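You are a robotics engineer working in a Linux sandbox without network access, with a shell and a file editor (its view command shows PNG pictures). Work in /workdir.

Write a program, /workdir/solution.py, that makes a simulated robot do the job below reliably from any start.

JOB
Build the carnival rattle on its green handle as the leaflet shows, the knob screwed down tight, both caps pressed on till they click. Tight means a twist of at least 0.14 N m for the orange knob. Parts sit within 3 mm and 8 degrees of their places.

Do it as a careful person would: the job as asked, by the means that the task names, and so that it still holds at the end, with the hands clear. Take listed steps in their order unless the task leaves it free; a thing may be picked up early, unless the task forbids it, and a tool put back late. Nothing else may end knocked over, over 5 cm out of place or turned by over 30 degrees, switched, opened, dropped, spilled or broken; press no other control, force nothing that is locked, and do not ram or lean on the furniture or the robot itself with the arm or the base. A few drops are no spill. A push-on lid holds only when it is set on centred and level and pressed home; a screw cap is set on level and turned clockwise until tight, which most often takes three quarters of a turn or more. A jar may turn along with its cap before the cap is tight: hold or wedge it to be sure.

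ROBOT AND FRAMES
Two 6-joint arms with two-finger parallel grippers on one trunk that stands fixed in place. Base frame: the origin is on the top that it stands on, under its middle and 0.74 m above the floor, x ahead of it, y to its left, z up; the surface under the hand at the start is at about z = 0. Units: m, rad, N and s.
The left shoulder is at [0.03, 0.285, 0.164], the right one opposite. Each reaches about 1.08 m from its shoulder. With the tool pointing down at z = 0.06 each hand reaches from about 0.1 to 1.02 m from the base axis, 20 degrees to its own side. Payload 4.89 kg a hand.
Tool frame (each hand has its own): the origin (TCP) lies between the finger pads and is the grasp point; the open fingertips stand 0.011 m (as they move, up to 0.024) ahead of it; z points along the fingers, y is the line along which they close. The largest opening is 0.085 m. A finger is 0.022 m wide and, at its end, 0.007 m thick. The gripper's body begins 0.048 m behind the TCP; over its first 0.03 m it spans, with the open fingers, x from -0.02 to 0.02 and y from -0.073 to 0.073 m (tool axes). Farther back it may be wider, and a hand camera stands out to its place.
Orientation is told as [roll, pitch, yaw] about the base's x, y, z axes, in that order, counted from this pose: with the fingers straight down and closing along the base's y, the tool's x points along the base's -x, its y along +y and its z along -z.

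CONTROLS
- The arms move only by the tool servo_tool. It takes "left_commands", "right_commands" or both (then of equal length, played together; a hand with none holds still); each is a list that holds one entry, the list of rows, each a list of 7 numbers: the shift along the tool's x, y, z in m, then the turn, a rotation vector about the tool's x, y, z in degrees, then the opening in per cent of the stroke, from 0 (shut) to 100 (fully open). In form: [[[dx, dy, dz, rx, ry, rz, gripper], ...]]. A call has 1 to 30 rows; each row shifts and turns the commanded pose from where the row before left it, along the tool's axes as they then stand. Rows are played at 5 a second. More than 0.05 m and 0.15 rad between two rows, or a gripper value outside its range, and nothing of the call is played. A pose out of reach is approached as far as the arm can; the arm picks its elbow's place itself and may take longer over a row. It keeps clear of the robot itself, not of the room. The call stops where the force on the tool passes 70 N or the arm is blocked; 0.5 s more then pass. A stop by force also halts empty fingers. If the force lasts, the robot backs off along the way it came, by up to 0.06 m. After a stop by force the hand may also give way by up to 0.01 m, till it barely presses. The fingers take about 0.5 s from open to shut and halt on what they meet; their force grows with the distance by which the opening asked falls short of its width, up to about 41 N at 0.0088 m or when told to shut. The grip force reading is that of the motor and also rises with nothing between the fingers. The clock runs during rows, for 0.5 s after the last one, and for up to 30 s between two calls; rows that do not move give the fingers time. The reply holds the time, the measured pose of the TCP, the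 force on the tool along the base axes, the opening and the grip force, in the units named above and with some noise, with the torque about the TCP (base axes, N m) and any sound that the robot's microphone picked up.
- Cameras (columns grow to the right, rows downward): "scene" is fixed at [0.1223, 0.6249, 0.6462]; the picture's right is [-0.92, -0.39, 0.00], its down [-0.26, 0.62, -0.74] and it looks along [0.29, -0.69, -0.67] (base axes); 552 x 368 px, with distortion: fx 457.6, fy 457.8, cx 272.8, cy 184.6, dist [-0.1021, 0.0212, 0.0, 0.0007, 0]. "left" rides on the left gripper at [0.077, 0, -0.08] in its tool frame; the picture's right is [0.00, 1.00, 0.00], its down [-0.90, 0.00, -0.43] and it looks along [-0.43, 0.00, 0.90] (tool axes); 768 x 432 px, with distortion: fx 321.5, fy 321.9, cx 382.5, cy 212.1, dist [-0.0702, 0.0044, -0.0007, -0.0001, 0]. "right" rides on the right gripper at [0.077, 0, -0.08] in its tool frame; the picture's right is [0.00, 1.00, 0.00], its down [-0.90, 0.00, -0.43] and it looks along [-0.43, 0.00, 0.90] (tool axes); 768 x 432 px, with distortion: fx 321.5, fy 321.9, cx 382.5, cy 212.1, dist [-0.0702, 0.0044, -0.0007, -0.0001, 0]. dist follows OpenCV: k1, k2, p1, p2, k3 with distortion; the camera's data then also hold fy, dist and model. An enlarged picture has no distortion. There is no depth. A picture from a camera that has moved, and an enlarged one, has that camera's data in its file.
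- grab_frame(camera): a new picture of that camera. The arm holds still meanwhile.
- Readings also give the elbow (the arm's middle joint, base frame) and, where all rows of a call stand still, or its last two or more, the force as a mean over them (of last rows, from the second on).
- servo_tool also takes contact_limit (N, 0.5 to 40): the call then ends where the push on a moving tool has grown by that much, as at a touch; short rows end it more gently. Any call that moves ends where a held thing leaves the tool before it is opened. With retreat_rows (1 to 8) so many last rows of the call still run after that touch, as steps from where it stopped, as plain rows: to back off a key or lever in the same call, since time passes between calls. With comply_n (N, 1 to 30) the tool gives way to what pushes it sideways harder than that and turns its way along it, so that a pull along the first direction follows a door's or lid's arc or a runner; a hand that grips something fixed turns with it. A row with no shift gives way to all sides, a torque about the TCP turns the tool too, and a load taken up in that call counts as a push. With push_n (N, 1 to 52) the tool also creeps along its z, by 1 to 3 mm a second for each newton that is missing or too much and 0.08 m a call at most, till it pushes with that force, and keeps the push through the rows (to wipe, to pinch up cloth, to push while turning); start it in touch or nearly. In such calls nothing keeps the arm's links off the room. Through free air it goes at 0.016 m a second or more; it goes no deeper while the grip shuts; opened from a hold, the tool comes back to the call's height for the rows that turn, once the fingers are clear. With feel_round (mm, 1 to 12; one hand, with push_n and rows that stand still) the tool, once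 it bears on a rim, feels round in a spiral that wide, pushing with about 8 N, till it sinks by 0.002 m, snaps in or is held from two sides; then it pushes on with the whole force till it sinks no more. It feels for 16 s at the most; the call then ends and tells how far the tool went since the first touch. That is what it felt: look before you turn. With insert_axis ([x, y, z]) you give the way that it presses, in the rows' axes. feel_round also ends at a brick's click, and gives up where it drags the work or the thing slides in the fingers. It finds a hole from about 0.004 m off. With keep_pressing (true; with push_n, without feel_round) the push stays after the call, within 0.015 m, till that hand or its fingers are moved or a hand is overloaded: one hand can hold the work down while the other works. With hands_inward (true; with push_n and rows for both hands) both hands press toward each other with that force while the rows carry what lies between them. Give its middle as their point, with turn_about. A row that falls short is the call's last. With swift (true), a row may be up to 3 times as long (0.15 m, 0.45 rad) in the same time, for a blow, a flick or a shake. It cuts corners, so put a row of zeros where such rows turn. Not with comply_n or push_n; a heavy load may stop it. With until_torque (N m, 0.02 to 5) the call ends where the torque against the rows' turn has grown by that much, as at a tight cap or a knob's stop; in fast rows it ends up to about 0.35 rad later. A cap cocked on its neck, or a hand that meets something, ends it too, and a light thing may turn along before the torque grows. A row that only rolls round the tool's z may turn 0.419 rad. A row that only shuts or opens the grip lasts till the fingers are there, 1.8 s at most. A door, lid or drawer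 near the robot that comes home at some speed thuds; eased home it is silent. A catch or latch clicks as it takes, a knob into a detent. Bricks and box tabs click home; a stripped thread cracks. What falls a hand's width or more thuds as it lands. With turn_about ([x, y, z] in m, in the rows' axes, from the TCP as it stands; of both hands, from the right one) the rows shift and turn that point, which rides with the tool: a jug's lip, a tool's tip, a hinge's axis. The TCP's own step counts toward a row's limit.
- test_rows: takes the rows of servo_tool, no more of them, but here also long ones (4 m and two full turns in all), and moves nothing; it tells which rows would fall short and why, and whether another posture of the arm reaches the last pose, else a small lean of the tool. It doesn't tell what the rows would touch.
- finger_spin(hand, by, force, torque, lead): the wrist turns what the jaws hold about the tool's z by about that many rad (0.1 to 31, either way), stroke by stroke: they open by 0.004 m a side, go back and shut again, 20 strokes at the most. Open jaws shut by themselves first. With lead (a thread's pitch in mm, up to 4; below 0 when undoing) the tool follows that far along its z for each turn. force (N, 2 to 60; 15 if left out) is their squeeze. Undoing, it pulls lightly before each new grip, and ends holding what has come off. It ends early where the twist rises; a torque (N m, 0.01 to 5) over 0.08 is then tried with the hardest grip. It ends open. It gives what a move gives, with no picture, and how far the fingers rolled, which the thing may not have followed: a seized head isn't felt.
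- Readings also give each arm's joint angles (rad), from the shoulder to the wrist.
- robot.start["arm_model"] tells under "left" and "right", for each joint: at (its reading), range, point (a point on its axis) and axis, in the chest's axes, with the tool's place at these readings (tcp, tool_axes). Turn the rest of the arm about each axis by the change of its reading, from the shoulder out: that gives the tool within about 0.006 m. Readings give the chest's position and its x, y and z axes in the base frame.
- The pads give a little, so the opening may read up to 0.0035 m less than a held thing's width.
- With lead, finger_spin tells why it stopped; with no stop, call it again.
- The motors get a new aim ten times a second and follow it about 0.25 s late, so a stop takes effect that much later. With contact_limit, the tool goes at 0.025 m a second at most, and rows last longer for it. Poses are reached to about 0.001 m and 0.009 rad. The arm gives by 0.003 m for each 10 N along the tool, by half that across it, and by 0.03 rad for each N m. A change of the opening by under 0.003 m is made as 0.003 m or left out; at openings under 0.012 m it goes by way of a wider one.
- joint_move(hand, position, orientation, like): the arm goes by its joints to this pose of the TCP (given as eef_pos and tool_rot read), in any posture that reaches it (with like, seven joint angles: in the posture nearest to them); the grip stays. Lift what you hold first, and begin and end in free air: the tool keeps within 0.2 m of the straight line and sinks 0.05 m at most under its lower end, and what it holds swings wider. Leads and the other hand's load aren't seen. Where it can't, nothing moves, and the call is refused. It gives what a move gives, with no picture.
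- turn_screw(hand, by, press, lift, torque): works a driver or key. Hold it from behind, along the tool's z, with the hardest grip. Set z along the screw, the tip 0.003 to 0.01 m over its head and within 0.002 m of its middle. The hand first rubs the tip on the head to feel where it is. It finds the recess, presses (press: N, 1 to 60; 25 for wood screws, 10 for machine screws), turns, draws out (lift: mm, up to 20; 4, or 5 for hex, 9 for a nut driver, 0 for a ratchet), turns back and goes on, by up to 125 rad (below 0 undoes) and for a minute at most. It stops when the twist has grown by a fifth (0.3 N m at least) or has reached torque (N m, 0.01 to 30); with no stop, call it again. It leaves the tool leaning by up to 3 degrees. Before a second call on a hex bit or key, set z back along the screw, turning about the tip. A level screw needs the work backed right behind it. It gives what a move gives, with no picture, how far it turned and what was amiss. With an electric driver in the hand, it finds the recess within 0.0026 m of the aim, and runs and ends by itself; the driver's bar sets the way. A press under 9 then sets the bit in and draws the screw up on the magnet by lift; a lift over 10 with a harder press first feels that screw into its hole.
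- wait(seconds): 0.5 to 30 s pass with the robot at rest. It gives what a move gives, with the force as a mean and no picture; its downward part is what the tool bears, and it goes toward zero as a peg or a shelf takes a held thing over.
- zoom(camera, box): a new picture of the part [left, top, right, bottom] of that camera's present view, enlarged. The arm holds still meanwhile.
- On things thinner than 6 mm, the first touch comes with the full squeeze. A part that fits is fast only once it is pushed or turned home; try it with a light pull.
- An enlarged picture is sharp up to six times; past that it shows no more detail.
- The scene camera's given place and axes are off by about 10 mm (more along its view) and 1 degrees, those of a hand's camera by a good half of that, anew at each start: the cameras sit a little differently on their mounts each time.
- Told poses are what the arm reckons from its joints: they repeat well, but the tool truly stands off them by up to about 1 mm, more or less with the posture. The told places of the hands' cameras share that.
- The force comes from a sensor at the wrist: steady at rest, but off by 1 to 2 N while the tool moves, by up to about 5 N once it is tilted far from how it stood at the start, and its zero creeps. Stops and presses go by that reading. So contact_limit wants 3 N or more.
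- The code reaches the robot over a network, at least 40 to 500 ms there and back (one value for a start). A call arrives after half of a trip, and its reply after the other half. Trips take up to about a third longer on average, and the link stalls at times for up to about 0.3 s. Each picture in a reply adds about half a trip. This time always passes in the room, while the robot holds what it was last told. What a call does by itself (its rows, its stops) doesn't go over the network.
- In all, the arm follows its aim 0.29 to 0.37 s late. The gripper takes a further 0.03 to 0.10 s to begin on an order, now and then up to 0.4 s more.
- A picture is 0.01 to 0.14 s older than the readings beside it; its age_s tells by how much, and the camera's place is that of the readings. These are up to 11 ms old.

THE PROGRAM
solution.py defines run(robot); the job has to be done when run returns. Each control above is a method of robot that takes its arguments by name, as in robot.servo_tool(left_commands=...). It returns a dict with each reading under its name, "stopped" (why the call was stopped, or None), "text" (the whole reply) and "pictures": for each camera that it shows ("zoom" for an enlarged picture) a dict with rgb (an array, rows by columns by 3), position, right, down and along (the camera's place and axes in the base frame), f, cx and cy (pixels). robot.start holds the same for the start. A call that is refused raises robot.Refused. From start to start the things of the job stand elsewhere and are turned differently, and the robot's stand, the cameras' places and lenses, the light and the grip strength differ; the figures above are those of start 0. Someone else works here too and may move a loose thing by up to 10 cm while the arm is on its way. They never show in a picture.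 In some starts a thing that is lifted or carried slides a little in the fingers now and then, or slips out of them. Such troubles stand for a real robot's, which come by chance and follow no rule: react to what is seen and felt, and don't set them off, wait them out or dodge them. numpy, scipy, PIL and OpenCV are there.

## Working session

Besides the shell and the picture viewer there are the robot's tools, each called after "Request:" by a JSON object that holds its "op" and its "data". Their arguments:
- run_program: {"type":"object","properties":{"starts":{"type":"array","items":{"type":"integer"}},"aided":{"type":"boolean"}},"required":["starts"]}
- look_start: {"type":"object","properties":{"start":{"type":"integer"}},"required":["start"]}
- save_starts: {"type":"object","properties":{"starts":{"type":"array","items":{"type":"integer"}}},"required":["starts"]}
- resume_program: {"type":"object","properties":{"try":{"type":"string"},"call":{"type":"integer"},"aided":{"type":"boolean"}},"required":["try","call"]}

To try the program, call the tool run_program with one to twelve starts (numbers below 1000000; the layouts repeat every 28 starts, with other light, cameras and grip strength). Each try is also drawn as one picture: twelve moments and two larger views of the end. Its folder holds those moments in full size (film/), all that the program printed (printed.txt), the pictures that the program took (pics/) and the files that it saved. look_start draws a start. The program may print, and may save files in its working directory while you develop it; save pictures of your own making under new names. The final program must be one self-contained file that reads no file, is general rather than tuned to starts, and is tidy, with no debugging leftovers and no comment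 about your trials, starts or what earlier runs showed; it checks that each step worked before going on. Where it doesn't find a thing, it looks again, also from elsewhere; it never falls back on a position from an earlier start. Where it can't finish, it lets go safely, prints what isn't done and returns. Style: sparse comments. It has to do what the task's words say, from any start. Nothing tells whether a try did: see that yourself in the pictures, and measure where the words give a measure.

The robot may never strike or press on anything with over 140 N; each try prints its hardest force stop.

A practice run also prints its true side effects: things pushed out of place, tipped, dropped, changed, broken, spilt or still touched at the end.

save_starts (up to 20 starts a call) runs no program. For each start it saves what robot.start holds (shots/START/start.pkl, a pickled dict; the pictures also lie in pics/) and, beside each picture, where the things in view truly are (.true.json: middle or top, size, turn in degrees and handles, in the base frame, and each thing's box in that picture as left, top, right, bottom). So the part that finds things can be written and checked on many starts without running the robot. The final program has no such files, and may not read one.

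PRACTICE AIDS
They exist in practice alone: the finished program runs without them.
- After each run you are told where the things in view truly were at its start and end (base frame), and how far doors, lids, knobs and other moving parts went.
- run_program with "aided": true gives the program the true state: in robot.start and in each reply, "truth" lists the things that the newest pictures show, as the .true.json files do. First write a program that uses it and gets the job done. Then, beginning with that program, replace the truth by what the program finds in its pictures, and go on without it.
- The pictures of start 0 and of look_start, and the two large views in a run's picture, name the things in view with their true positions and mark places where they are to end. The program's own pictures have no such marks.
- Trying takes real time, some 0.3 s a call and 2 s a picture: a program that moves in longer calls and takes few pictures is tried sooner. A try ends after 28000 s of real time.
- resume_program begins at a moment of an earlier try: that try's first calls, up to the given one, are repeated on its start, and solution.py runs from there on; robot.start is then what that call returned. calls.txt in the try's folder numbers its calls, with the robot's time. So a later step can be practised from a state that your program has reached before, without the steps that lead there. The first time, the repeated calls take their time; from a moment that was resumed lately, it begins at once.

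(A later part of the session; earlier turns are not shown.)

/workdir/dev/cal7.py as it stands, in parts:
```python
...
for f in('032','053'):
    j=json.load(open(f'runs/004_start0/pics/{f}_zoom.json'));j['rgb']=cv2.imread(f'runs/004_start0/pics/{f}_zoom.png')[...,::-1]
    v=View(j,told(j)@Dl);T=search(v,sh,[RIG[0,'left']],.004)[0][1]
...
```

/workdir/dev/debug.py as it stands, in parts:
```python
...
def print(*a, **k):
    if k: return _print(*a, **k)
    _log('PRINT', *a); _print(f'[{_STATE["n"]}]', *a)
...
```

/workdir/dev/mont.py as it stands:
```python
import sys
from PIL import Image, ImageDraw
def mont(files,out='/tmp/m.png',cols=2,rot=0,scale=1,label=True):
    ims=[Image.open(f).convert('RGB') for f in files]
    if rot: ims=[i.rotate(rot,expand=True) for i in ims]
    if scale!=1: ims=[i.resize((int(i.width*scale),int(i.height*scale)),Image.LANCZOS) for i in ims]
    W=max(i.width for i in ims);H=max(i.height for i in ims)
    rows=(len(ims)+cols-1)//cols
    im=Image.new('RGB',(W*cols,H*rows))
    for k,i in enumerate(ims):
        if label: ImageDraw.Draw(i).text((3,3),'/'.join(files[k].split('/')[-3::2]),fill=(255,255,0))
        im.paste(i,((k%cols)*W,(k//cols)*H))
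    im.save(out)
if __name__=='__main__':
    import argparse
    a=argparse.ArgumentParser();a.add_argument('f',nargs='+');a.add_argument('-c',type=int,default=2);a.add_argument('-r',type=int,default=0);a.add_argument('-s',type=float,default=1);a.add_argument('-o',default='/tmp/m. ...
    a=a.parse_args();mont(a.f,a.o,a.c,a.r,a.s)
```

View /tmp/m.png

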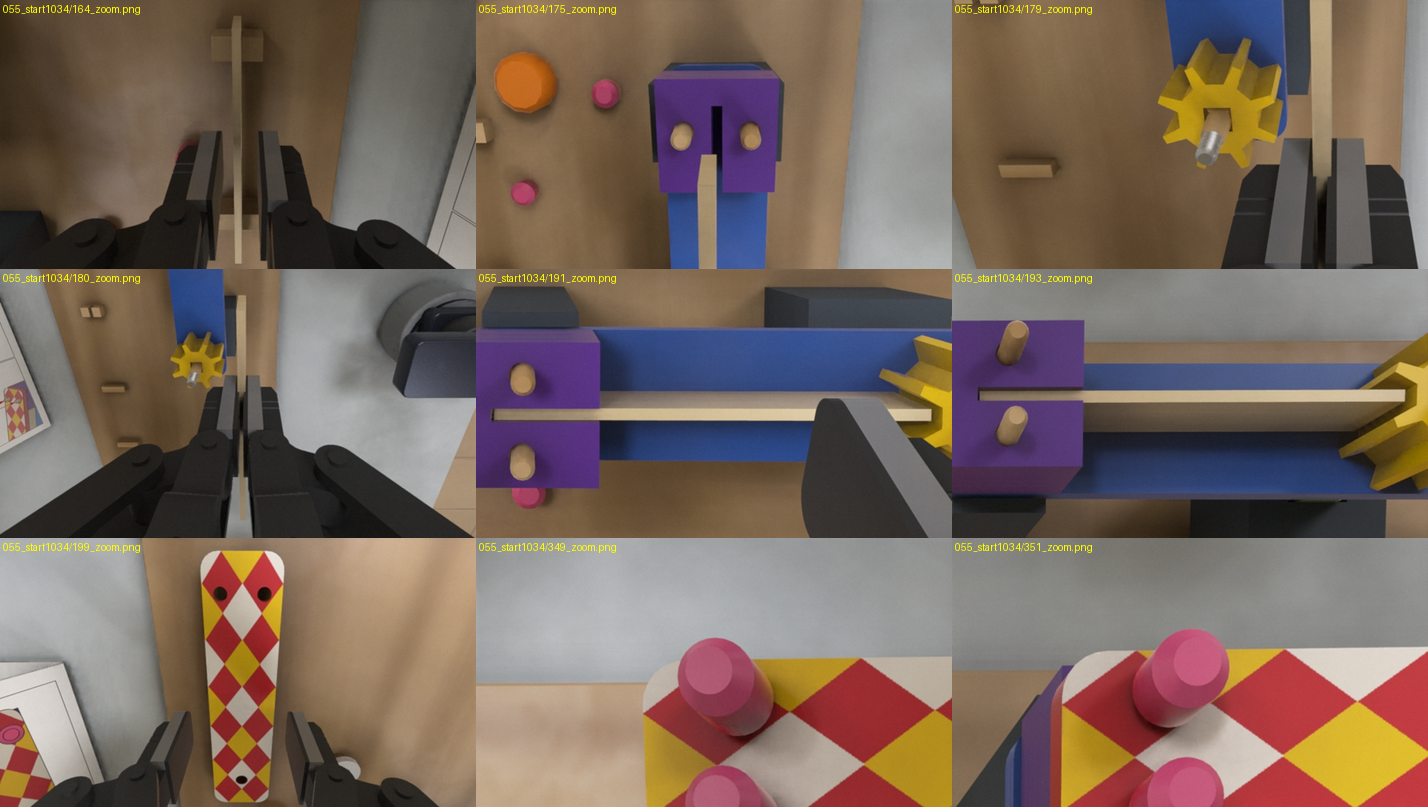

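Request:
{"op": "run_program", "data": {"starts": [1037,1038,1039,1040,1041,1042,1043,1044,1045,1046,1047,1048]}}

```text
start 1037: the program ran to its end; ended at 800 s after 380 calls; force stops 0; side effects: none; picture: runs/056_start1037/film.png
truly, at the start (base frame, m): blue side plate middle [0.418, 0.272, 0.04], turned -90.0 degrees; yellow cog middle [0.352, 0.177, 0.023], turned -134.0 degrees; purple slotted block middle [0.306, 0.312, 0.023], turned 103.0 degrees; thin wooden tongue middle [0.418, 0.08, 0.026], turned -90.0 degrees; red checked side plate middle [0.418, -0.108, 0.022], turned -90.0 degrees; white washer middle [0.348, -0.055, 0.021], turned -90.0 degrees; orange knob middle [0.35, 0.097, 0.02], turned -142.0 degrees; pink cap middle [0.312, -0.014, 0.017], turned 174.0 degrees; pink cap middle [0.344, -0.017, 0.017], turned -61.0 degrees; rattle leaflet middle [0.604, 0.121, 0.133], turned -93.0 degrees; rattle handle middle [0.288, 0.135, 0.082], turned -90.0 degrees; rattle work board middle [0.343, 0.08, 0.05], turned -90.0 degrees
truly, at the end (base frame, m): blue side plate middle [0.289, 0.078, 0.117], turned -90.0 degrees; yellow cog middle [0.288, 0.135, 0.114], turned 179.0 degrees; purple slotted block middle [0.289, 0.018, 0.114], turned -90.0 degrees; thin wooden tongue middle [0.289, 0.066, 0.113], turned -90.0 degrees; red checked side plate middle [0.289, 0.077, 0.129], turned -90.0 degrees; white washer middle [0.289, 0.135, 0.134], turned -10.0 degrees; orange knob middle [0.288, 0.135, 0.147], turned -31.0 degrees; pink cap middle [0.3, 0.016, 0.139], turned -146.0 degrees; pink cap middle [0.279, 0.016, 0.139], turned -159.0 degrees; red tape gun middle [0.187, -0.686, 0.029], turned 10.0 degrees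; folded teal t-shirt middle [0.313, -0.455, 0.031], turned -89.0 degrees; carton leaflet middle [0.527, -0.97, 0.133], turned -90.0 degrees; brown carton left top flap middle [0.278, -0.86, 0.008], turned to 0.0 degrees (shut 90.0, open 0.0); folded teal t-shirt middle [0.323, -0.451, 0.01], turned -91.0 degrees
truly, parts that move: brown carton left top flap turns from 90 (shut) to 0 (open) degrees: 0 at the start, 0 to 0 on the way, 0 at the end
Trying again: the second cap slipped out of the fingers
Trying again: the washer slipped out of the fingers

start 1038: the program ran to its end; ended at 721 s after 329 calls; force stops 0; side effects: none; picture: runs/056_start1038/film.png
truly, at the start (base frame, m): blue side plate middle [0.418, 0.172, 0.04], turned -90.0 degrees; yellow cog middle [0.288, 0.174, 0.023], turned -131.0 degrees; purple slotted block middle [0.479, -0.04, 0.019], turned -89.0 degrees; thin wooden tongue middle [0.418, -0.02, 0.026], turned -90.0 degrees; red checked side plate middle [0.418, -0.208, 0.022], turned -90.0 degrees; white washer middle [0.348, -0.155, 0.021], turned -90.0 degrees; orange knob middle [0.339, -0.083, 0.02], turned 52.0 degrees; pink cap middle [0.35, 0.056, 0.017], turned 155.0 degrees; rattle leaflet middle [0.617, 0.07, 0.133], turned -93.0 degrees; teal painting t-shirt middle [0.57, -0.514, 0.036], its own corners (two of the hem, then the upper outer ends) [[0.649, -0.509, 0.005], [0.577, -0.518, 0.005], [0.521, -0.416, 0.005], [0.625, -0.591, 0.005]], the middle of its top edge [0.486, -0.491, 0.009], 20% lying open; shirt basket middle [0.573, -0.505, 0.045], turned 90.0 degrees; rattle handle middle [0.288, 0.035, 0.082], turned -90.0 degrees; folded teal t-shirt middle [0.313, -0.555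, 0.031], turned -89.0 degrees; rattle work board middle [0.343, -0.02, 0.05], turned -90.0 degrees; folded teal t-shirt middle [0.323, -0.551, 0.01], turned -91.0 degrees
truly, at the end (base frame, m): blue side plate middle [0.289, -0.023, 0.117], turned -90.0 degrees; yellow cog middle [0.288, 0.035, 0.114], turned -180.0 degrees; purple slotted block middle [0.289, -0.082, 0.114], turned -90.0 degrees; thin wooden tongue middle [0.289, -0.034, 0.113], turned -90.0 degrees; red checked side plate middle [0.288, -0.023, 0.129], turned -89.0 degrees; white washer middle [0.288, 0.035, 0.134], turned -49.0 degrees; orange knob middle [0.288, 0.035, 0.147], turned -60.0 degrees; pink cap middle [0.278, -0.084, 0.139], turned -82.0 degrees; pink cap middle [0.299, -0.084, 0.139], turned -105.0 degrees; folded teal t-shirt middle [0.313, -0.555, 0.031], turned -89.0 degrees; folded teal t-shirt middle [0.323, -0.551, 0.01], turned -91.0 degrees; teal painting t-shirt middle [0.57, -0.514, 0.036], its own corners (two of the hem, then the upper outer ends) [[0.649, -0.509, 0.005], [0.577, -0.518, 0.005], [0.521, -0.416, 0.005], [0.625, -0.591, 0.005]], the middle of its top edge [0.486, -0.491, 0.009], 20% lying open; red tape gun middle [0.187, -0.786, 0.029], turned 10.0 degrees; shirt basket middle [0.573, -0.505, 0.045], turned 90.0 degrees

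start 1039: the program ran to its end; ended at 736 s after 328 calls; force stops 0; side effects: none; picture: runs/056_start1039/film.png
truly, at the start (base frame, m): blue side plate middle [0.418, 0.122, 0.04], turned -90.0 degrees; yellow cog middle [0.29, 0.094, 0.023], turned -89.0 degrees; purple slotted block middle [0.348, 0.183, 0.023], turned 108.0 degrees; thin wooden tongue middle [0.418, -0.07, 0.026], turned -90.0 degrees; red checked side plate middle [0.418, -0.258, 0.022], turned -90.0 degrees; white washer middle [0.348, -0.205, 0.021], turned -90.0 degrees; orange knob middle [0.279, -0.104, 0.02], turned -10.0 degrees; pink cap middle [0.259, 0.045, 0.017], turned -109.0 degrees; pink cap middle [0.379, -0.027, 0.017], turned -173.0 degrees; rattle leaflet middle [0.603, -0.056, 0.133], turned -86.0 degrees; rattle work board middle [0.343, -0.07, 0.05], turned -90.0 degrees; rattle handle middle [0.288, -0.015, 0.082], turned -90.0 degrees
truly, at the end (base frame, m): blue side plate middle [0.289, -0.074, 0.117], turned -90.0 degrees; yellow cog middle [0.288, -0.016, 0.114], turned -89.0 degrees; purple slotted block middle [0.289, -0.134, 0.114], turned -90.0 degrees; thin wooden tongue middle [0.289, -0.086, 0.113], turned -90.0 degrees; red checked side plate middle [0.289, -0.074, 0.13], turned -89.0 degrees; white washer middle [0.288, -0.016, 0.135], turned -43.0 degrees; orange knob middle [0.288, -0.016, 0.147], turned -30.0 degrees; pink cap middle [0.299, -0.136, 0.139], turned -86.0 degrees; pink cap middle [0.278, -0.136, 0.139], turned -37.0 degrees; folded teal t-shirt middle [0.313, -0.605, 0.031], turned -89.0 degrees; folded teal t-shirt middle [0.323, -0.601, 0.01], turned -91.0 degrees; teal painting t-shirt middle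 [0.57, -0.564, 0.036], its own corners (two of the hem, then the upper outer ends) [[0.649, -0.559, 0.005], [0.577, -0.568, 0.005], [0.521, -0.466, 0.005], [0.625, -0.641, 0.005]], the middle of its top edge [0.486, -0.541, 0.009], 20% lying open; shirt basket middle [0.573, -0.555, 0.045], turned 90.0 degrees; red tape gun middle [0.187, -0.836, 0.029], turned 10.0 degrees

start 1040: the program ran to its end; ended at 675 s after 350 calls; force stops 0; side effects: none; picture: runs/056_start1040/film.png
truly, at the start (base frame, m): blue side plate middle [0.418, 0.172, 0.04], turned -90.0 degrees; yellow cog middle [0.256, 0.164, 0.023], turned -95.0 degrees; purple slotted block middle [0.273, 0.242, 0.023], turned -140.0 degrees; thin wooden tongue middle [0.418, -0.02, 0.026], turned -90.0 degrees; red checked side plate middle [0.418, -0.208, 0.022], turned -90.0 degrees; white washer middle [0.348, -0.155, 0.021], turned -90.0 degrees; orange knob middle [0.364, 0.009, 0.02], turned 80.0 degrees; pink cap middle [0.353, -0.054, 0.017], turned -14.0 degrees; rattle leaflet middle [0.6, 0.055, 0.133], turned -92.0 degrees; rattle work board middle [0.343, -0.02, 0.05], turned -90.0 degrees; rattle handle middle [0.288, 0.035, 0.082], turned -90.0 degrees; teal painting t-shirt middle [0.57, -0.514, 0.036], its own corners (two of the hem, then the upper outer ends) [[0.649, -0.51, 0.005], [0.577, -0.518, 0.005], [0.521, -0.416, 0.005], [0.625, -0.591, 0.005]], the middle of its top edge [0.486, -0.491, 0.009], 20% lying open; shirt basket middle [0.573, -0.505, 0.045], turned 90.0 degrees
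truly, at the end (base frame, m): blue side plate middle [0.289, -0.023, 0.117], turned -90.0 degrees; yellow cog middle [0.288, 0.035, 0.114], turned -90.0 degrees; purple slotted block middle [0.289, -0.083, 0.114], turned -89.0 degrees; thin wooden tongue middle [0.289, -0.035, 0.113], turned -89.0 degrees; red checked side plate middle [0.288, -0.023, 0.129], turned -90.0 degrees; white washer middle [0.288, 0.035, 0.134], turned -137.0 degrees; orange knob middle [0.288, 0.035, 0.147], turned -30.0 degrees; pink cap middle [0.278, -0.085, 0.139], turned -171.0 degrees; pink cap middle [0.299, -0.085, 0.139], turned -15.0 degrees; folded teal t-shirt middle [0.313, -0.555, 0.031], turned -89.0 degrees; folded teal t-shirt middle [0.323, -0.551, 0.01], turned -91.0 degrees; teal painting t-shirt middle [0.57, -0.514, 0.036], its own corners (two of the hem, then the upper outer ends) [[0.649, -0.51, 0.005], [0.577, -0.518, 0.005], [0.521, -0.416, 0.005], [0.625, -0.591, 0.005]], the middle of its top edge [0.486, -0.491, 0.009], 20% lying open; red tape gun middle [0.187, -0.786, 0.029], turned 10.0 degrees; shirt basket middle [0.573, -0.505, 0.045], turned 90.0 degrees
Trying again: the cog is no longer where it was

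start 1041: the program ran to its end; ended at 692 s after 325 calls; force stops 0; side effects: none; picture: runs/056_start1041/film.png
truly, at the start (base frame, m): blue side plate middle [0.368, 0.122, 0.04], turned -90.0 degrees; yellow cog middle [0.299, -0.005, 0.023], turned 30.0 degrees; purple slotted block middle [0.329, 0.244, 0.019], turned 49.0 degrees; thin wooden tongue middle [0.368, -0.07, 0.026], turned -90.0 degrees; red checked side plate middle [0.368, -0.258, 0.022], turned -90.0 degrees; white washer middle [0.298, -0.205, 0.021], turned -90.0 degrees; orange knob middle [0.317, -0.063, 0.02], turned -154.0 degrees; rattle leaflet middle [0.566, 0.012, 0.133], turned -85.0 degrees; teal painting t-shirt middle [0.52, -0.564, 0.036], its own corners (two of the hem, then the upper outer ends) [[0.599, -0.56, 0.005], [0.527, -0.568, 0.005], [0.471, -0.466, 0.005], [0.575, -0.641, 0.005]], the middle of its top edge [0.436, -0.541, 0.009], 20% lying open; shirt basket middle [0.523, -0.555, 0.045], turned 90.0 degrees
truly, at the end (base frame, m): blue side plate middle [0.239, -0.072, 0.117], turned -90.0 degrees; yellow cog middle [0.238, -0.015, 0.114], turned 89.0 degrees; purple slotted block middle [0.239, -0.132, 0.114], turned -90.0 degrees; thin wooden tongue middle [0.239, -0.085, 0.113], turned -90.0 degrees; red checked side plate middle [0.239, -0.072, 0.129], turned -89.0 degrees; white washer middle [0.238, -0.014, 0.134], turned -45.0 degrees; orange knob middle [0.238, -0.014, 0.147], turned 90.0 degrees; pink cap middle [0.25, -0.134, 0.139], turned -171.0 degrees; pink cap middle [0.229, -0.134, 0.139], turned 64.0 degrees; teal painting t-shirt middle [0.52, -0.564, 0.036], its own corners (two of the hem, then the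 upper outer ends) [[0.599, -0.56, 0.005], [0.527, -0.568, 0.005], [0.471, -0.466, 0.005], [0.575, -0.641, 0.005]], the middle of its top edge [0.436, -0.541, 0.009], 20% lying open; shirt basket middle [0.523, -0.555, 0.045], turned 90.0 degrees; folded teal t-shirt middle [0.263, -0.605, 0.031], turned -89.0 degrees; folded teal t-shirt middle [0.273, -0.601, 0.01], turned -91.0 degrees

start 1042: the program ran to its end; ended at 619 s after 304 calls; force stops 0; side effects: none; picture: runs/056_start1042/film.png
truly, at the start (base frame, m): blue side plate middle [0.318, 0.122, 0.04], turned -90.0 degrees; yellow cog middle [0.199, 0.081, 0.023], turned -122.0 degrees; thin wooden tongue middle [0.318, -0.07, 0.026], turned -90.0 degrees; red checked side plate middle [0.318, -0.258, 0.022], turned -90.0 degrees; orange knob middle [0.154, -0.272, 0.02], turned 106.0 degrees; pink cap middle [0.249, 0.087, 0.017], turned 155.0 degrees; rattle leaflet middle [0.509, -0.159, 0.133], turned -83.0 degrees; teal painting t-shirt middle [0.47, -0.564, 0.036], its own corners (two of the hem, then the upper outer ends) [[0.549, -0.56, 0.005], [0.477, -0.568, 0.005], [0.421, -0.466, 0.005], [0.525, -0.641, 0.005]], the middle of its top edge [0.386, -0.541, 0.009], 20% lying open; shirt basket middle [0.473, -0.555, 0.045], turned 90.0 degrees
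truly, at the end (base frame, m): blue side plate middle [0.189, -0.073, 0.117], turned -90.0 degrees; yellow cog middle [0.188, -0.015, 0.114], turned -89.0 degrees; purple slotted block middle [0.189, -0.134, 0.114], turned -90.0 degrees; thin wooden tongue middle [0.189, -0.086, 0.113], turned -90.0 degrees; red checked side plate middle [0.189, -0.074, 0.129], turned -89.0 degrees; white washer middle [0.188, -0.015, 0.134], turned -45.0 degrees; orange knob middle [0.188, -0.015, 0.147], turned 121.0 degrees; pink cap middle [0.199, -0.135, 0.139], turned -175.0 degrees; pink cap middle [0.178, -0.135, 0.139], turned 44.0 degrees; teal painting t-shirt middle [0.47, -0.564, 0.036], its own corners (two of the hem, then the upper outer ends) [[0.549, -0.56, 0.005], [0.477, -0.568, 0.005], [0.421, -0.466, 0.005], [0.525, -0.641, 0.005]], the middle of its top edge [0.386, -0.541, 0.009], 20% lying open; shirt basket middle [0.473, -0.555, 0.045], turned 90.0 degrees; folded teal t-shirt middle [0.213, -0.605, 0.031], turned -89.0 degrees; folded teal t-shirt middle [0.223, -0.601, 0.01], turned -91.0 degrees

start 1043: the program ran to its end; ended at 1807 s after 714 calls; force stops 0; side effects: none; picture: runs/056_start1043/film.png
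truly, at the start (base frame, m): blue side plate middle [0.418, 0.172, 0.04], turned -90.0 degrees; yellow cog middle [0.275, 0.175, 0.023], turned 123.0 degrees; purple slotted block middle [0.46, -0.014, 0.023], turned 11.0 degrees; thin wooden tongue middle [0.418, -0.02, 0.026], turned -90.0 degrees; red checked side plate middle [0.418, -0.208, 0.022], turned -90.0 degrees; white washer middle [0.348, -0.155, 0.021], turned -90.0 degrees; orange knob middle [0.271, -0.117, 0.02], turned 168.0 degrees; pink cap middle [0.313, -0.208, 0.017], turned -56.0 degrees; pink cap middle [0.295, -0.176, 0.017], turned -14.0 degrees; rattle leaflet middle [0.611, -0.115, 0.133], turned -87.0 degrees; teal painting t-shirt middle [0.57, -0.514, 0.036], its own corners (two of the hem, then the upper outer ends) [[0.649, -0.51, 0.005], [0.577, -0.518, 0.005], [0.521, -0.416, 0.005], [0.625, -0.591, 0.005]], the middle of its top edge [0.486, -0.491, 0.009], 20% lying open; shirt basket middle [0.573, -0.505, 0.045], turned 90.0 degrees; rattle handle middle [0.288, 0.035, 0.082], turned -90.0 degrees; rattle work board middle [0.343, -0.02, 0.05], turned -90.0 degrees
truly, at the end (base frame, m): blue side plate middle [0.288, -0.023, 0.117], turned -90.0 degrees; yellow cog middle [0.288, 0.035, 0.114], turned 91.0 degrees; purple slotted block middle [0.288, -0.083, 0.114], turned -90.0 degrees; thin wooden tongue middle [0.289, -0.035, 0.113], turned 90.0 degrees; red checked side plate middle [0.288, -0.023, 0.129], turned -90.0 degrees; white washer middle [0.288, 0.035, 0.134], turned -66.0 degrees; orange knob middle [0.288, 0.035, 0.147], turned 123.0 degrees; pink cap middle [0.278, -0.084, 0.139], turned -108.0 degrees; pink cap middle [0.299, -0.084, 0.139],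 turned -74.0 degrees; folded teal t-shirt middle [0.313, -0.555, 0.031], turned -89.0 degrees; folded teal t-shirt middle [0.323, -0.551, 0.01], turned -91.0 degrees; teal painting t-shirt middle [0.57, -0.514, 0.036], its own corners (two of the hem, then the upper outer ends) [[0.649, -0.51, 0.005], [0.577, -0.518, 0.005], [0.521, -0.416, 0.005], [0.625, -0.591, 0.005]], the middle of its top edge [0.486, -0.491, 0.009], 20% lying open; red tape gun middle [0.187, -0.786, 0.029], turned 10.0 degrees; shirt basket middle [0.573, -0.505, 0.045], turned 90.0 degrees
Trying again: the tongue slipped out of the fingers
Trying again: there is no way to take the tongue

start 1044: the program ran to its end; ended at 703 s after 347 calls; force stops 0; side effects: none; picture: runs/056_start1044/film.png
truly, at the start (base frame, m): blue side plate middle [0.368, 0.172, 0.04], turned -90.0 degrees; yellow cog middle [0.239, -0.034, 0.023], turned -113.0 degrees; purple slotted block middle [0.232, 0.201, 0.023], turned 69.0 degrees; thin wooden tongue middle [0.368, -0.02, 0.026], turned -90.0 degrees; red checked side plate middle [0.368, -0.208, 0.022], turned -90.0 degrees; white washer middle [0.298, -0.155, 0.021], turned -90.0 degrees; orange knob middle [0.24, -0.149, 0.02], turned -124.0 degrees; pink cap middle [0.304, 0.026, 0.017], turned -122.0 degrees; pink cap middle [0.317, -0.036, 0.017], turned 10.0 degrees; rattle leaflet middle [0.585, -0.045, 0.133], turned -90.0 degrees; teal painting t-shirt middle [0.52, -0.514, 0.036], its own corners (two of the hem, then the upper outer ends) [[0.599, -0.51, 0.005], [0.527, -0.518, 0.005], [0.471, -0.416, 0.005], [0.575, -0.591, 0.005]], the middle of its top edge [0.436, -0.491, 0.009], 20% lying open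; shirt basket middle [0.523, -0.505, 0.045], turned 90.0 degrees
truly, at the end (base frame, m): blue side plate middle [0.238, -0.023, 0.117], turned -90.0 degrees; yellow cog middle [0.238, 0.035, 0.114], turned 92.0 degrees; purple slotted block middle [0.239, -0.083, 0.114], turned -89.0 degrees; thin wooden tongue middle [0.238, -0.034, 0.113], turned -89.0 degrees; red checked side plate middle [0.238, -0.023, 0.129], turned -90.0 degrees; white washer middle [0.238, 0.035, 0.134], turned -48.0 degrees; orange knob middle [0.238, 0.035, 0.147], turned -149.0 degrees; pink cap middle [0.249, -0.084, 0.139], turned 126.0 degrees; pink cap middle [0.228, -0.085, 0.139], turned -147.0 degrees; teal painting t-shirt middle [0.52, -0.514, 0.036], its own corners (two of the hem, then the upper outer ends) [[0.599, -0.51, 0.005], [0.527, -0.518, 0.005], [0.471, -0.416, 0.005], [0.575, -0.591, 0.005]], the middle of its top edge [0.436, -0.491, 0.009], 20% lying open; folded teal t-shirt middle [0.263, -0.555, 0.031], turned -89.0 degrees; shirt basket middle [0.523, -0.505, 0.045], turned 90.0 degrees; folded teal t-shirt middle [0.273, -0.551, 0.01], turned -91.0 degrees; red tape gun middle [0.137, -0.786, 0.029], turned 10.0 degrees

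start 1045: the program ran to its end; ended at 713 s after 336 calls; force stops 0; side effects: none; picture: runs/056_start1045/film.png
truly, at the start (base frame, m): blue side plate middle [0.418, 0.172, 0.04], turned -90.0 degrees; yellow cog middle [0.268, -0.022, 0.023], turned -46.0 degrees; purple slotted block middle [0.331, 0.243, 0.023], turned 159.0 degrees; thin wooden tongue middle [0.418, -0.02, 0.026], turned -90.0 degrees; red checked side plate middle [0.418, -0.208, 0.022], turned -90.0 degrees; white washer middle [0.348, -0.155, 0.021], turned -90.0 degrees; orange knob middle [0.339, -0.015, 0.02], turned 139.0 degrees; pink cap middle [0.365, -0.124, 0.017], turned 166.0 degrees; pink cap middle [0.393, -0.035, 0.017], turned -147.0 degrees; rattle leaflet middle [0.616, -0.093, 0.133], turned -90.0 degrees; rattle handle middle [0.288, 0.035, 0.082], turned -90.0 degrees; rattle work board middle [0.343, -0.02, 0.05], turned -90.0 degrees
truly, at the end (base frame, m): blue side plate middle [0.289, -0.023, 0.117], turned -90.0 degrees; yellow cog middle [0.288, 0.035, 0.114], turned 179.0 degrees; purple slotted block middle [0.289, -0.083, 0.114], turned -90.0 degrees; thin wooden tongue middle [0.288, -0.034, 0.113], turned -90.0 degrees; red checked side plate middle [0.289, -0.023, 0.129], turned -89.0 degrees; white washer middle [0.288, 0.035, 0.134], turned -133.0 degrees; orange knob middle [0.288, 0.035, 0.147], turned 179.0 degrees; pink cap middle [0.278, -0.084, 0.139], turned 150.0 degrees; pink cap middle [0.299, -0.084, 0.139], turned 151.0 degrees; folded teal t-shirt middle [0.313, -0.555, 0.031], turned -89.0 degrees; folded teal t-shirt middle [0.323, -0.551, 0.01], turned -91.0 degrees; teal painting t-shirt middle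 [0.57, -0.514, 0.036], its own corners (two of the hem, then the upper outer ends) [[0.649, -0.51, 0.005], [0.577, -0.518, 0.005], [0.521, -0.416, 0.005], [0.625, -0.591, 0.005]], the middle of its top edge [0.486, -0.491, 0.009], 20% lying open; red tape gun middle [0.187, -0.786, 0.029], turned 10.0 degrees; shirt basket middle [0.573, -0.505, 0.045], turned 90.0 degrees

start 1046: the program ran to its end; ended at 691 s after 348 calls; force stops 0; side effects: none; picture: runs/056_start1046/film.png
truly, at the start (base frame, m): blue side plate middle [0.418, 0.172, 0.04], turned -90.0 degrees; yellow cog middle [0.254, 0.14, 0.023], turned 23.0 degrees; purple slotted block middle [0.243, 0.225, 0.023], turned 35.0 degrees; thin wooden tongue middle [0.418, -0.02, 0.026], turned -90.0 degrees; red checked side plate middle [0.418, -0.208, 0.022], turned -90.0 degrees; white washer middle [0.348, -0.155, 0.021], turned -90.0 degrees; orange knob middle [0.302, -0.138, 0.02], turned 174.0 degrees; pink cap middle [0.254, -0.119, 0.017], turned -54.0 degrees; rattle leaflet middle [0.628, -0.076, 0.133], turned -89.0 degrees; rattle handle middle [0.288, 0.035, 0.082], turned -90.0 degrees; teal painting t-shirt middle [0.57, -0.514, 0.036], its own corners (two of the hem, then the upper outer ends) [[0.649, -0.509, 0.005], [0.577, -0.518, 0.005], [0.521, -0.416, 0.005], [0.625, -0.591, 0.005]], the middle of its top edge [0.486, -0.491, 0.009], 20% lying open; shirt basket middle [0.573, -0.505, 0.045], turned 90.0 degrees; rattle work board middle [0.343, -0.02, 0.05], turned -90.0 degrees
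truly, at the end (base frame, m): blue side plate middle [0.289, -0.023, 0.117], turned -90.0 degrees; yellow cog middle [0.288, 0.035, 0.114], turned 0.0 degrees; purple slotted block middle [0.289, -0.083, 0.114], turned -90.0 degrees; thin wooden tongue middle [0.289, -0.035, 0.113], turned -90.0 degrees; red checked side plate middle [0.288, -0.023, 0.129], turned -90.0 degrees; white washer middle [0.288, 0.035, 0.134], turned -41.0 degrees; orange knob middle [0.288, 0.035, 0.147], turned 150.0 degrees; pink cap middle [0.299, -0.085, 0.139], turned -84.0 degrees; pink cap middle [0.278, -0.085, 0.139], turned -63.0 degrees; folded teal t-shirt middle [0.313, -0.555, 0.031], turned -89.0 degrees; folded teal t-shirt middle [0.323, -0.551, 0.01], turned -91.0 degrees; teal painting t-shirt middle [0.57, -0.514, 0.036], its own corners (two of the hem, then the upper outer ends) [[0.649, -0.509, 0.005], [0.577, -0.518, 0.005], [0.521, -0.416, 0.005], [0.625, -0.591, 0.005]], the middle of its top edge [0.486, -0.491, 0.009], 20% lying open; shirt basket middle [0.573, -0.505, 0.045], turned 90.0 degrees; red tape gun middle [0.187, -0.786, 0.029], turned 10.0 degrees
Trying again: the block is no longer where it was

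start 1047: the program ran to its end; ended at 690 s after 339 calls; force stops 0; side effects: none; picture: runs/056_start1047/film.png
truly, at the start (base frame, m): blue side plate middle [0.418, 0.172, 0.04], turned -90.0 degrees; yellow cog middle [0.262, 0.121, 0.023], turned 108.0 degrees; purple slotted block middle [0.315, 0.22, 0.023], turned 37.0 degrees; thin wooden tongue middle [0.418, -0.02, 0.026], turned -90.0 degrees; red checked side plate middle [0.418, -0.208, 0.022], turned -90.0 degrees; white washer middle [0.348, -0.155, 0.021], turned -90.0 degrees; orange knob middle [0.376, -0.047, 0.02], turned -104.0 degrees; rattle leaflet middle [0.604, 0.075, 0.133], turned -95.0 degrees; teal painting t-shirt middle [0.57, -0.514, 0.036], its own corners (two of the hem, then the upper outer ends) [[0.649, -0.51, 0.005], [0.577, -0.518, 0.005], [0.521, -0.416, 0.005], [0.625, -0.591, 0.005]], the middle of its top edge [0.486, -0.491, 0.009], 20% lying open; shirt basket middle [0.573, -0.505, 0.045], turned 90.0 degrees; rattle handle middle [0.288, 0.035, 0.082], turned -90.0 degrees
truly, at the end (base frame, m): blue side plate middle [0.288, -0.023, 0.117], turned -90.0 degrees; yellow cog middle [0.288, 0.035, 0.114], turned 90.0 degrees; purple slotted block middle [0.288, -0.083, 0.114], turned -90.0 degrees; thin wooden tongue middle [0.288, -0.035, 0.113], turned -90.0 degrees; red checked side plate middle [0.288, -0.023, 0.129], turned -90.0 degrees; white washer middle [0.288, 0.035, 0.134], turned -44.0 degrees; orange knob middle [0.288, 0.035, 0.147], turned 150.0 degrees; pink cap middle [0.278, -0.085, 0.139], turned 167.0 degrees; pink cap middle [0.299, -0.085, 0.139], turned 124.0 degrees; folded teal t-shirt middle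 [0.313, -0.555, 0.031], turned -89.0 degrees; folded teal t-shirt middle [0.323, -0.551, 0.01], turned -91.0 degrees; teal painting t-shirt middle [0.57, -0.514, 0.036], its own corners (two of the hem, then the upper outer ends) [[0.649, -0.51, 0.005], [0.577, -0.518, 0.005], [0.521, -0.416, 0.005], [0.625, -0.591, 0.005]], the middle of its top edge [0.486, -0.491, 0.009], 20% lying open; red tape gun middle [0.187, -0.786, 0.029], turned 10.0 degrees; shirt basket middle [0.573, -0.505, 0.045], turned 90.0 degrees

start 1048: the program ran to its end; ended at 597 s after 294 calls; force stops 0; side effects: none; picture: runs/056_start1048/film.png
truly, at the start (base frame, m): blue side plate middle [0.418, 0.272, 0.04], turned -90.0 degrees; yellow cog middle [0.365, 0.118, 0.023], turned -2.0 degrees; purple slotted block middle [0.285, 0.354, 0.023], turned -107.0 degrees; thin wooden tongue middle [0.418, 0.08, 0.026], turned -90.0 degrees; red checked side plate middle [0.418, -0.108, 0.022], turned -90.0 degrees; white washer middle [0.348, -0.055, 0.021], turned -90.0 degrees; orange knob middle [0.332, 0.046, 0.02], turned -103.0 degrees; pink cap middle [0.301, 0.224, 0.017], turned 94.0 degrees; pink cap middle [0.253, 0.215, 0.017], turned 35.0 degrees; rattle handle middle [0.288, 0.135, 0.082], turned -90.0 degrees; rattle work board middle [0.343, 0.08, 0.05], turned -90.0 degrees; rattle leaflet middle [0.599, 0.159, 0.133], turned -91.0 degrees
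truly, at the end (base frame, m): blue side plate middle [0.289, 0.076, 0.117], turned -90.0 degrees; yellow cog middle [0.288, 0.135, 0.114], turned 92.0 degrees; purple slotted block middle [0.289, 0.017, 0.114], turned -90.0 degrees; thin wooden tongue middle [0.289, 0.064, 0.113], turned -90.0 degrees; red checked side plate middle [0.289, 0.076, 0.129], turned -90.0 degrees; white washer middle [0.288, 0.134, 0.134], turned -44.0 degrees; orange knob middle [0.288, 0.135, 0.147], turned 31.0 degrees; pink cap middle [0.278, 0.014, 0.139], turned 124.0 degrees; pink cap middle [0.299, 0.015, 0.139], turned 50.0 degrees; red tape gun middle [0.187, -0.686, 0.029], turned 10.0 degrees; folded teal t-shirt middle [0.313, -0.455, 0.031], turned -89.0 degrees; carton leaflet middle [0.527, -0.97, 0.133], turned -90.0 degrees; brown carton left top flap middle [0.278, -0.86, 0.008], turned to 0.0 degrees (shut 90.0, open 0.0); folded teal t-shirt middle [0.323, -0.451, 0.01], turned -91.0 degrees
truly, parts that move: brown carton left top flap turns from 90 (shut) to 0 (open) degrees: 0 at the start, 0 to 0 on the way, 0 at the end
```

```bash
cd /workdir; cmp solution.py dev/final_v9.py && echo same; d=runs/056_start1043; cat $d/printed.txt; grep -n finger_spin $d/calls.txt; ls $d/pics/*.png | xargs -n1 basename | sed 's/_zoom.png//; s/.png//' | tr '\n' ' '; python3 - <<'E'
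import glob,sys,json
sys.path.insert(0,'/workdir/dev')
from mont import mont
fs=sorted(glob.glob('/workdir/runs/056_start1043/pics/*.png'))
fs=[f for f in fs if 160<int(f.split('/')[-1][:3])<700]
print(len(fs))
k=max(1,len(fs)//30)
mont(fs[::k][:35],cols=6,scale=0.33)
E
```

```text
same
Trying again: the tongue slipped out of the fingers
Trying again: there is no way to take the tongue
649:649 1659.0 s finger_spin
650:650 1680.8 s finger_spin
000_left 000_right 000_scene 004_right 007 010 012 015 017 023 025 028 030 033 035_left 036 037 039 040 041 042 043 044 045 054 064 086 097 100 101 113 115 121 131 132 148 150 156 166 167 178 180 185 198_left 199 200 201 202 203 204 206 208 222 230 260_right 261 263 265 267 269 291_right 292 294 296 316_right 317 320 322 342_right 343 345 347 368_right 369 371 373 394_right 395 397 399 419_right 420 421 422 423 424 425 426 428 430 450_right 451 453 455 475_right 476 478 480 500_right 501 503 505 525_right 526 528 530 550_right 551 553 555 564 574 586 589 590 609 612 618 627 630 631 642 644 649 660 661 670 672 678 687 688 696 699 702 716 726 727 734 736 746 756 757 764 766 95
```

View /tmp/m.png

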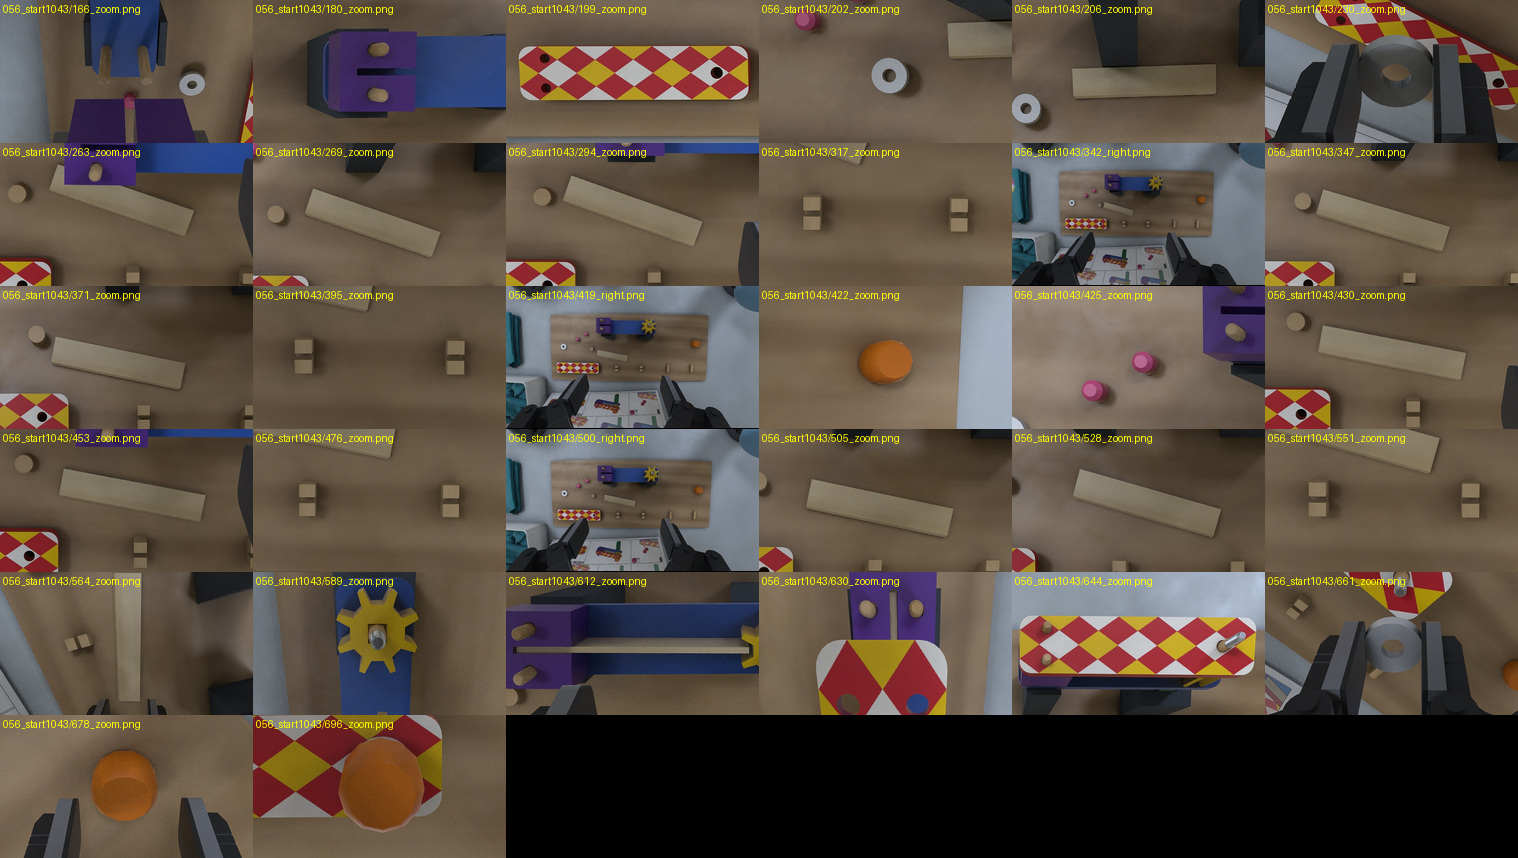

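```bash
cd /workdir; cmp solution.py runs/056_start1048/solution.py && cmp solution.py runs/055_start1025/solution.py && echo "identical to the file that ran"; grep -n -i -E "truth|pickle|debug|_log|np\.load|imread|imwrite|\.save\(|trial|earlier run|start [0-9]" solution.py; grep -n -E "^(import|from) " solution.py; cat runs/05[56]_start*/printed.txt | sort | uniq -c
```

```text
identical to the file that ran
2:from contextlib import suppress
3:from dataclasses import dataclass, replace
4:from functools import lru_cache
5:from itertools import combinations, product
7:import cv2
8:import numpy as np
9:from scipy.optimize import least_squares
10:from scipy.spatial.transform import Rotation
      1 Trying again: the block is no longer where it was
      1 Trying again: the cog is no longer where it was
      1 Trying again: the second cap is no longer where it was
      1 Trying again: the second cap slipped out of the fingers
      1 Trying again: the tongue slipped out of the fingers
      1 Trying again: the washer slipped out of the fingers
      1 Trying again: there is no way to take the tongue
```

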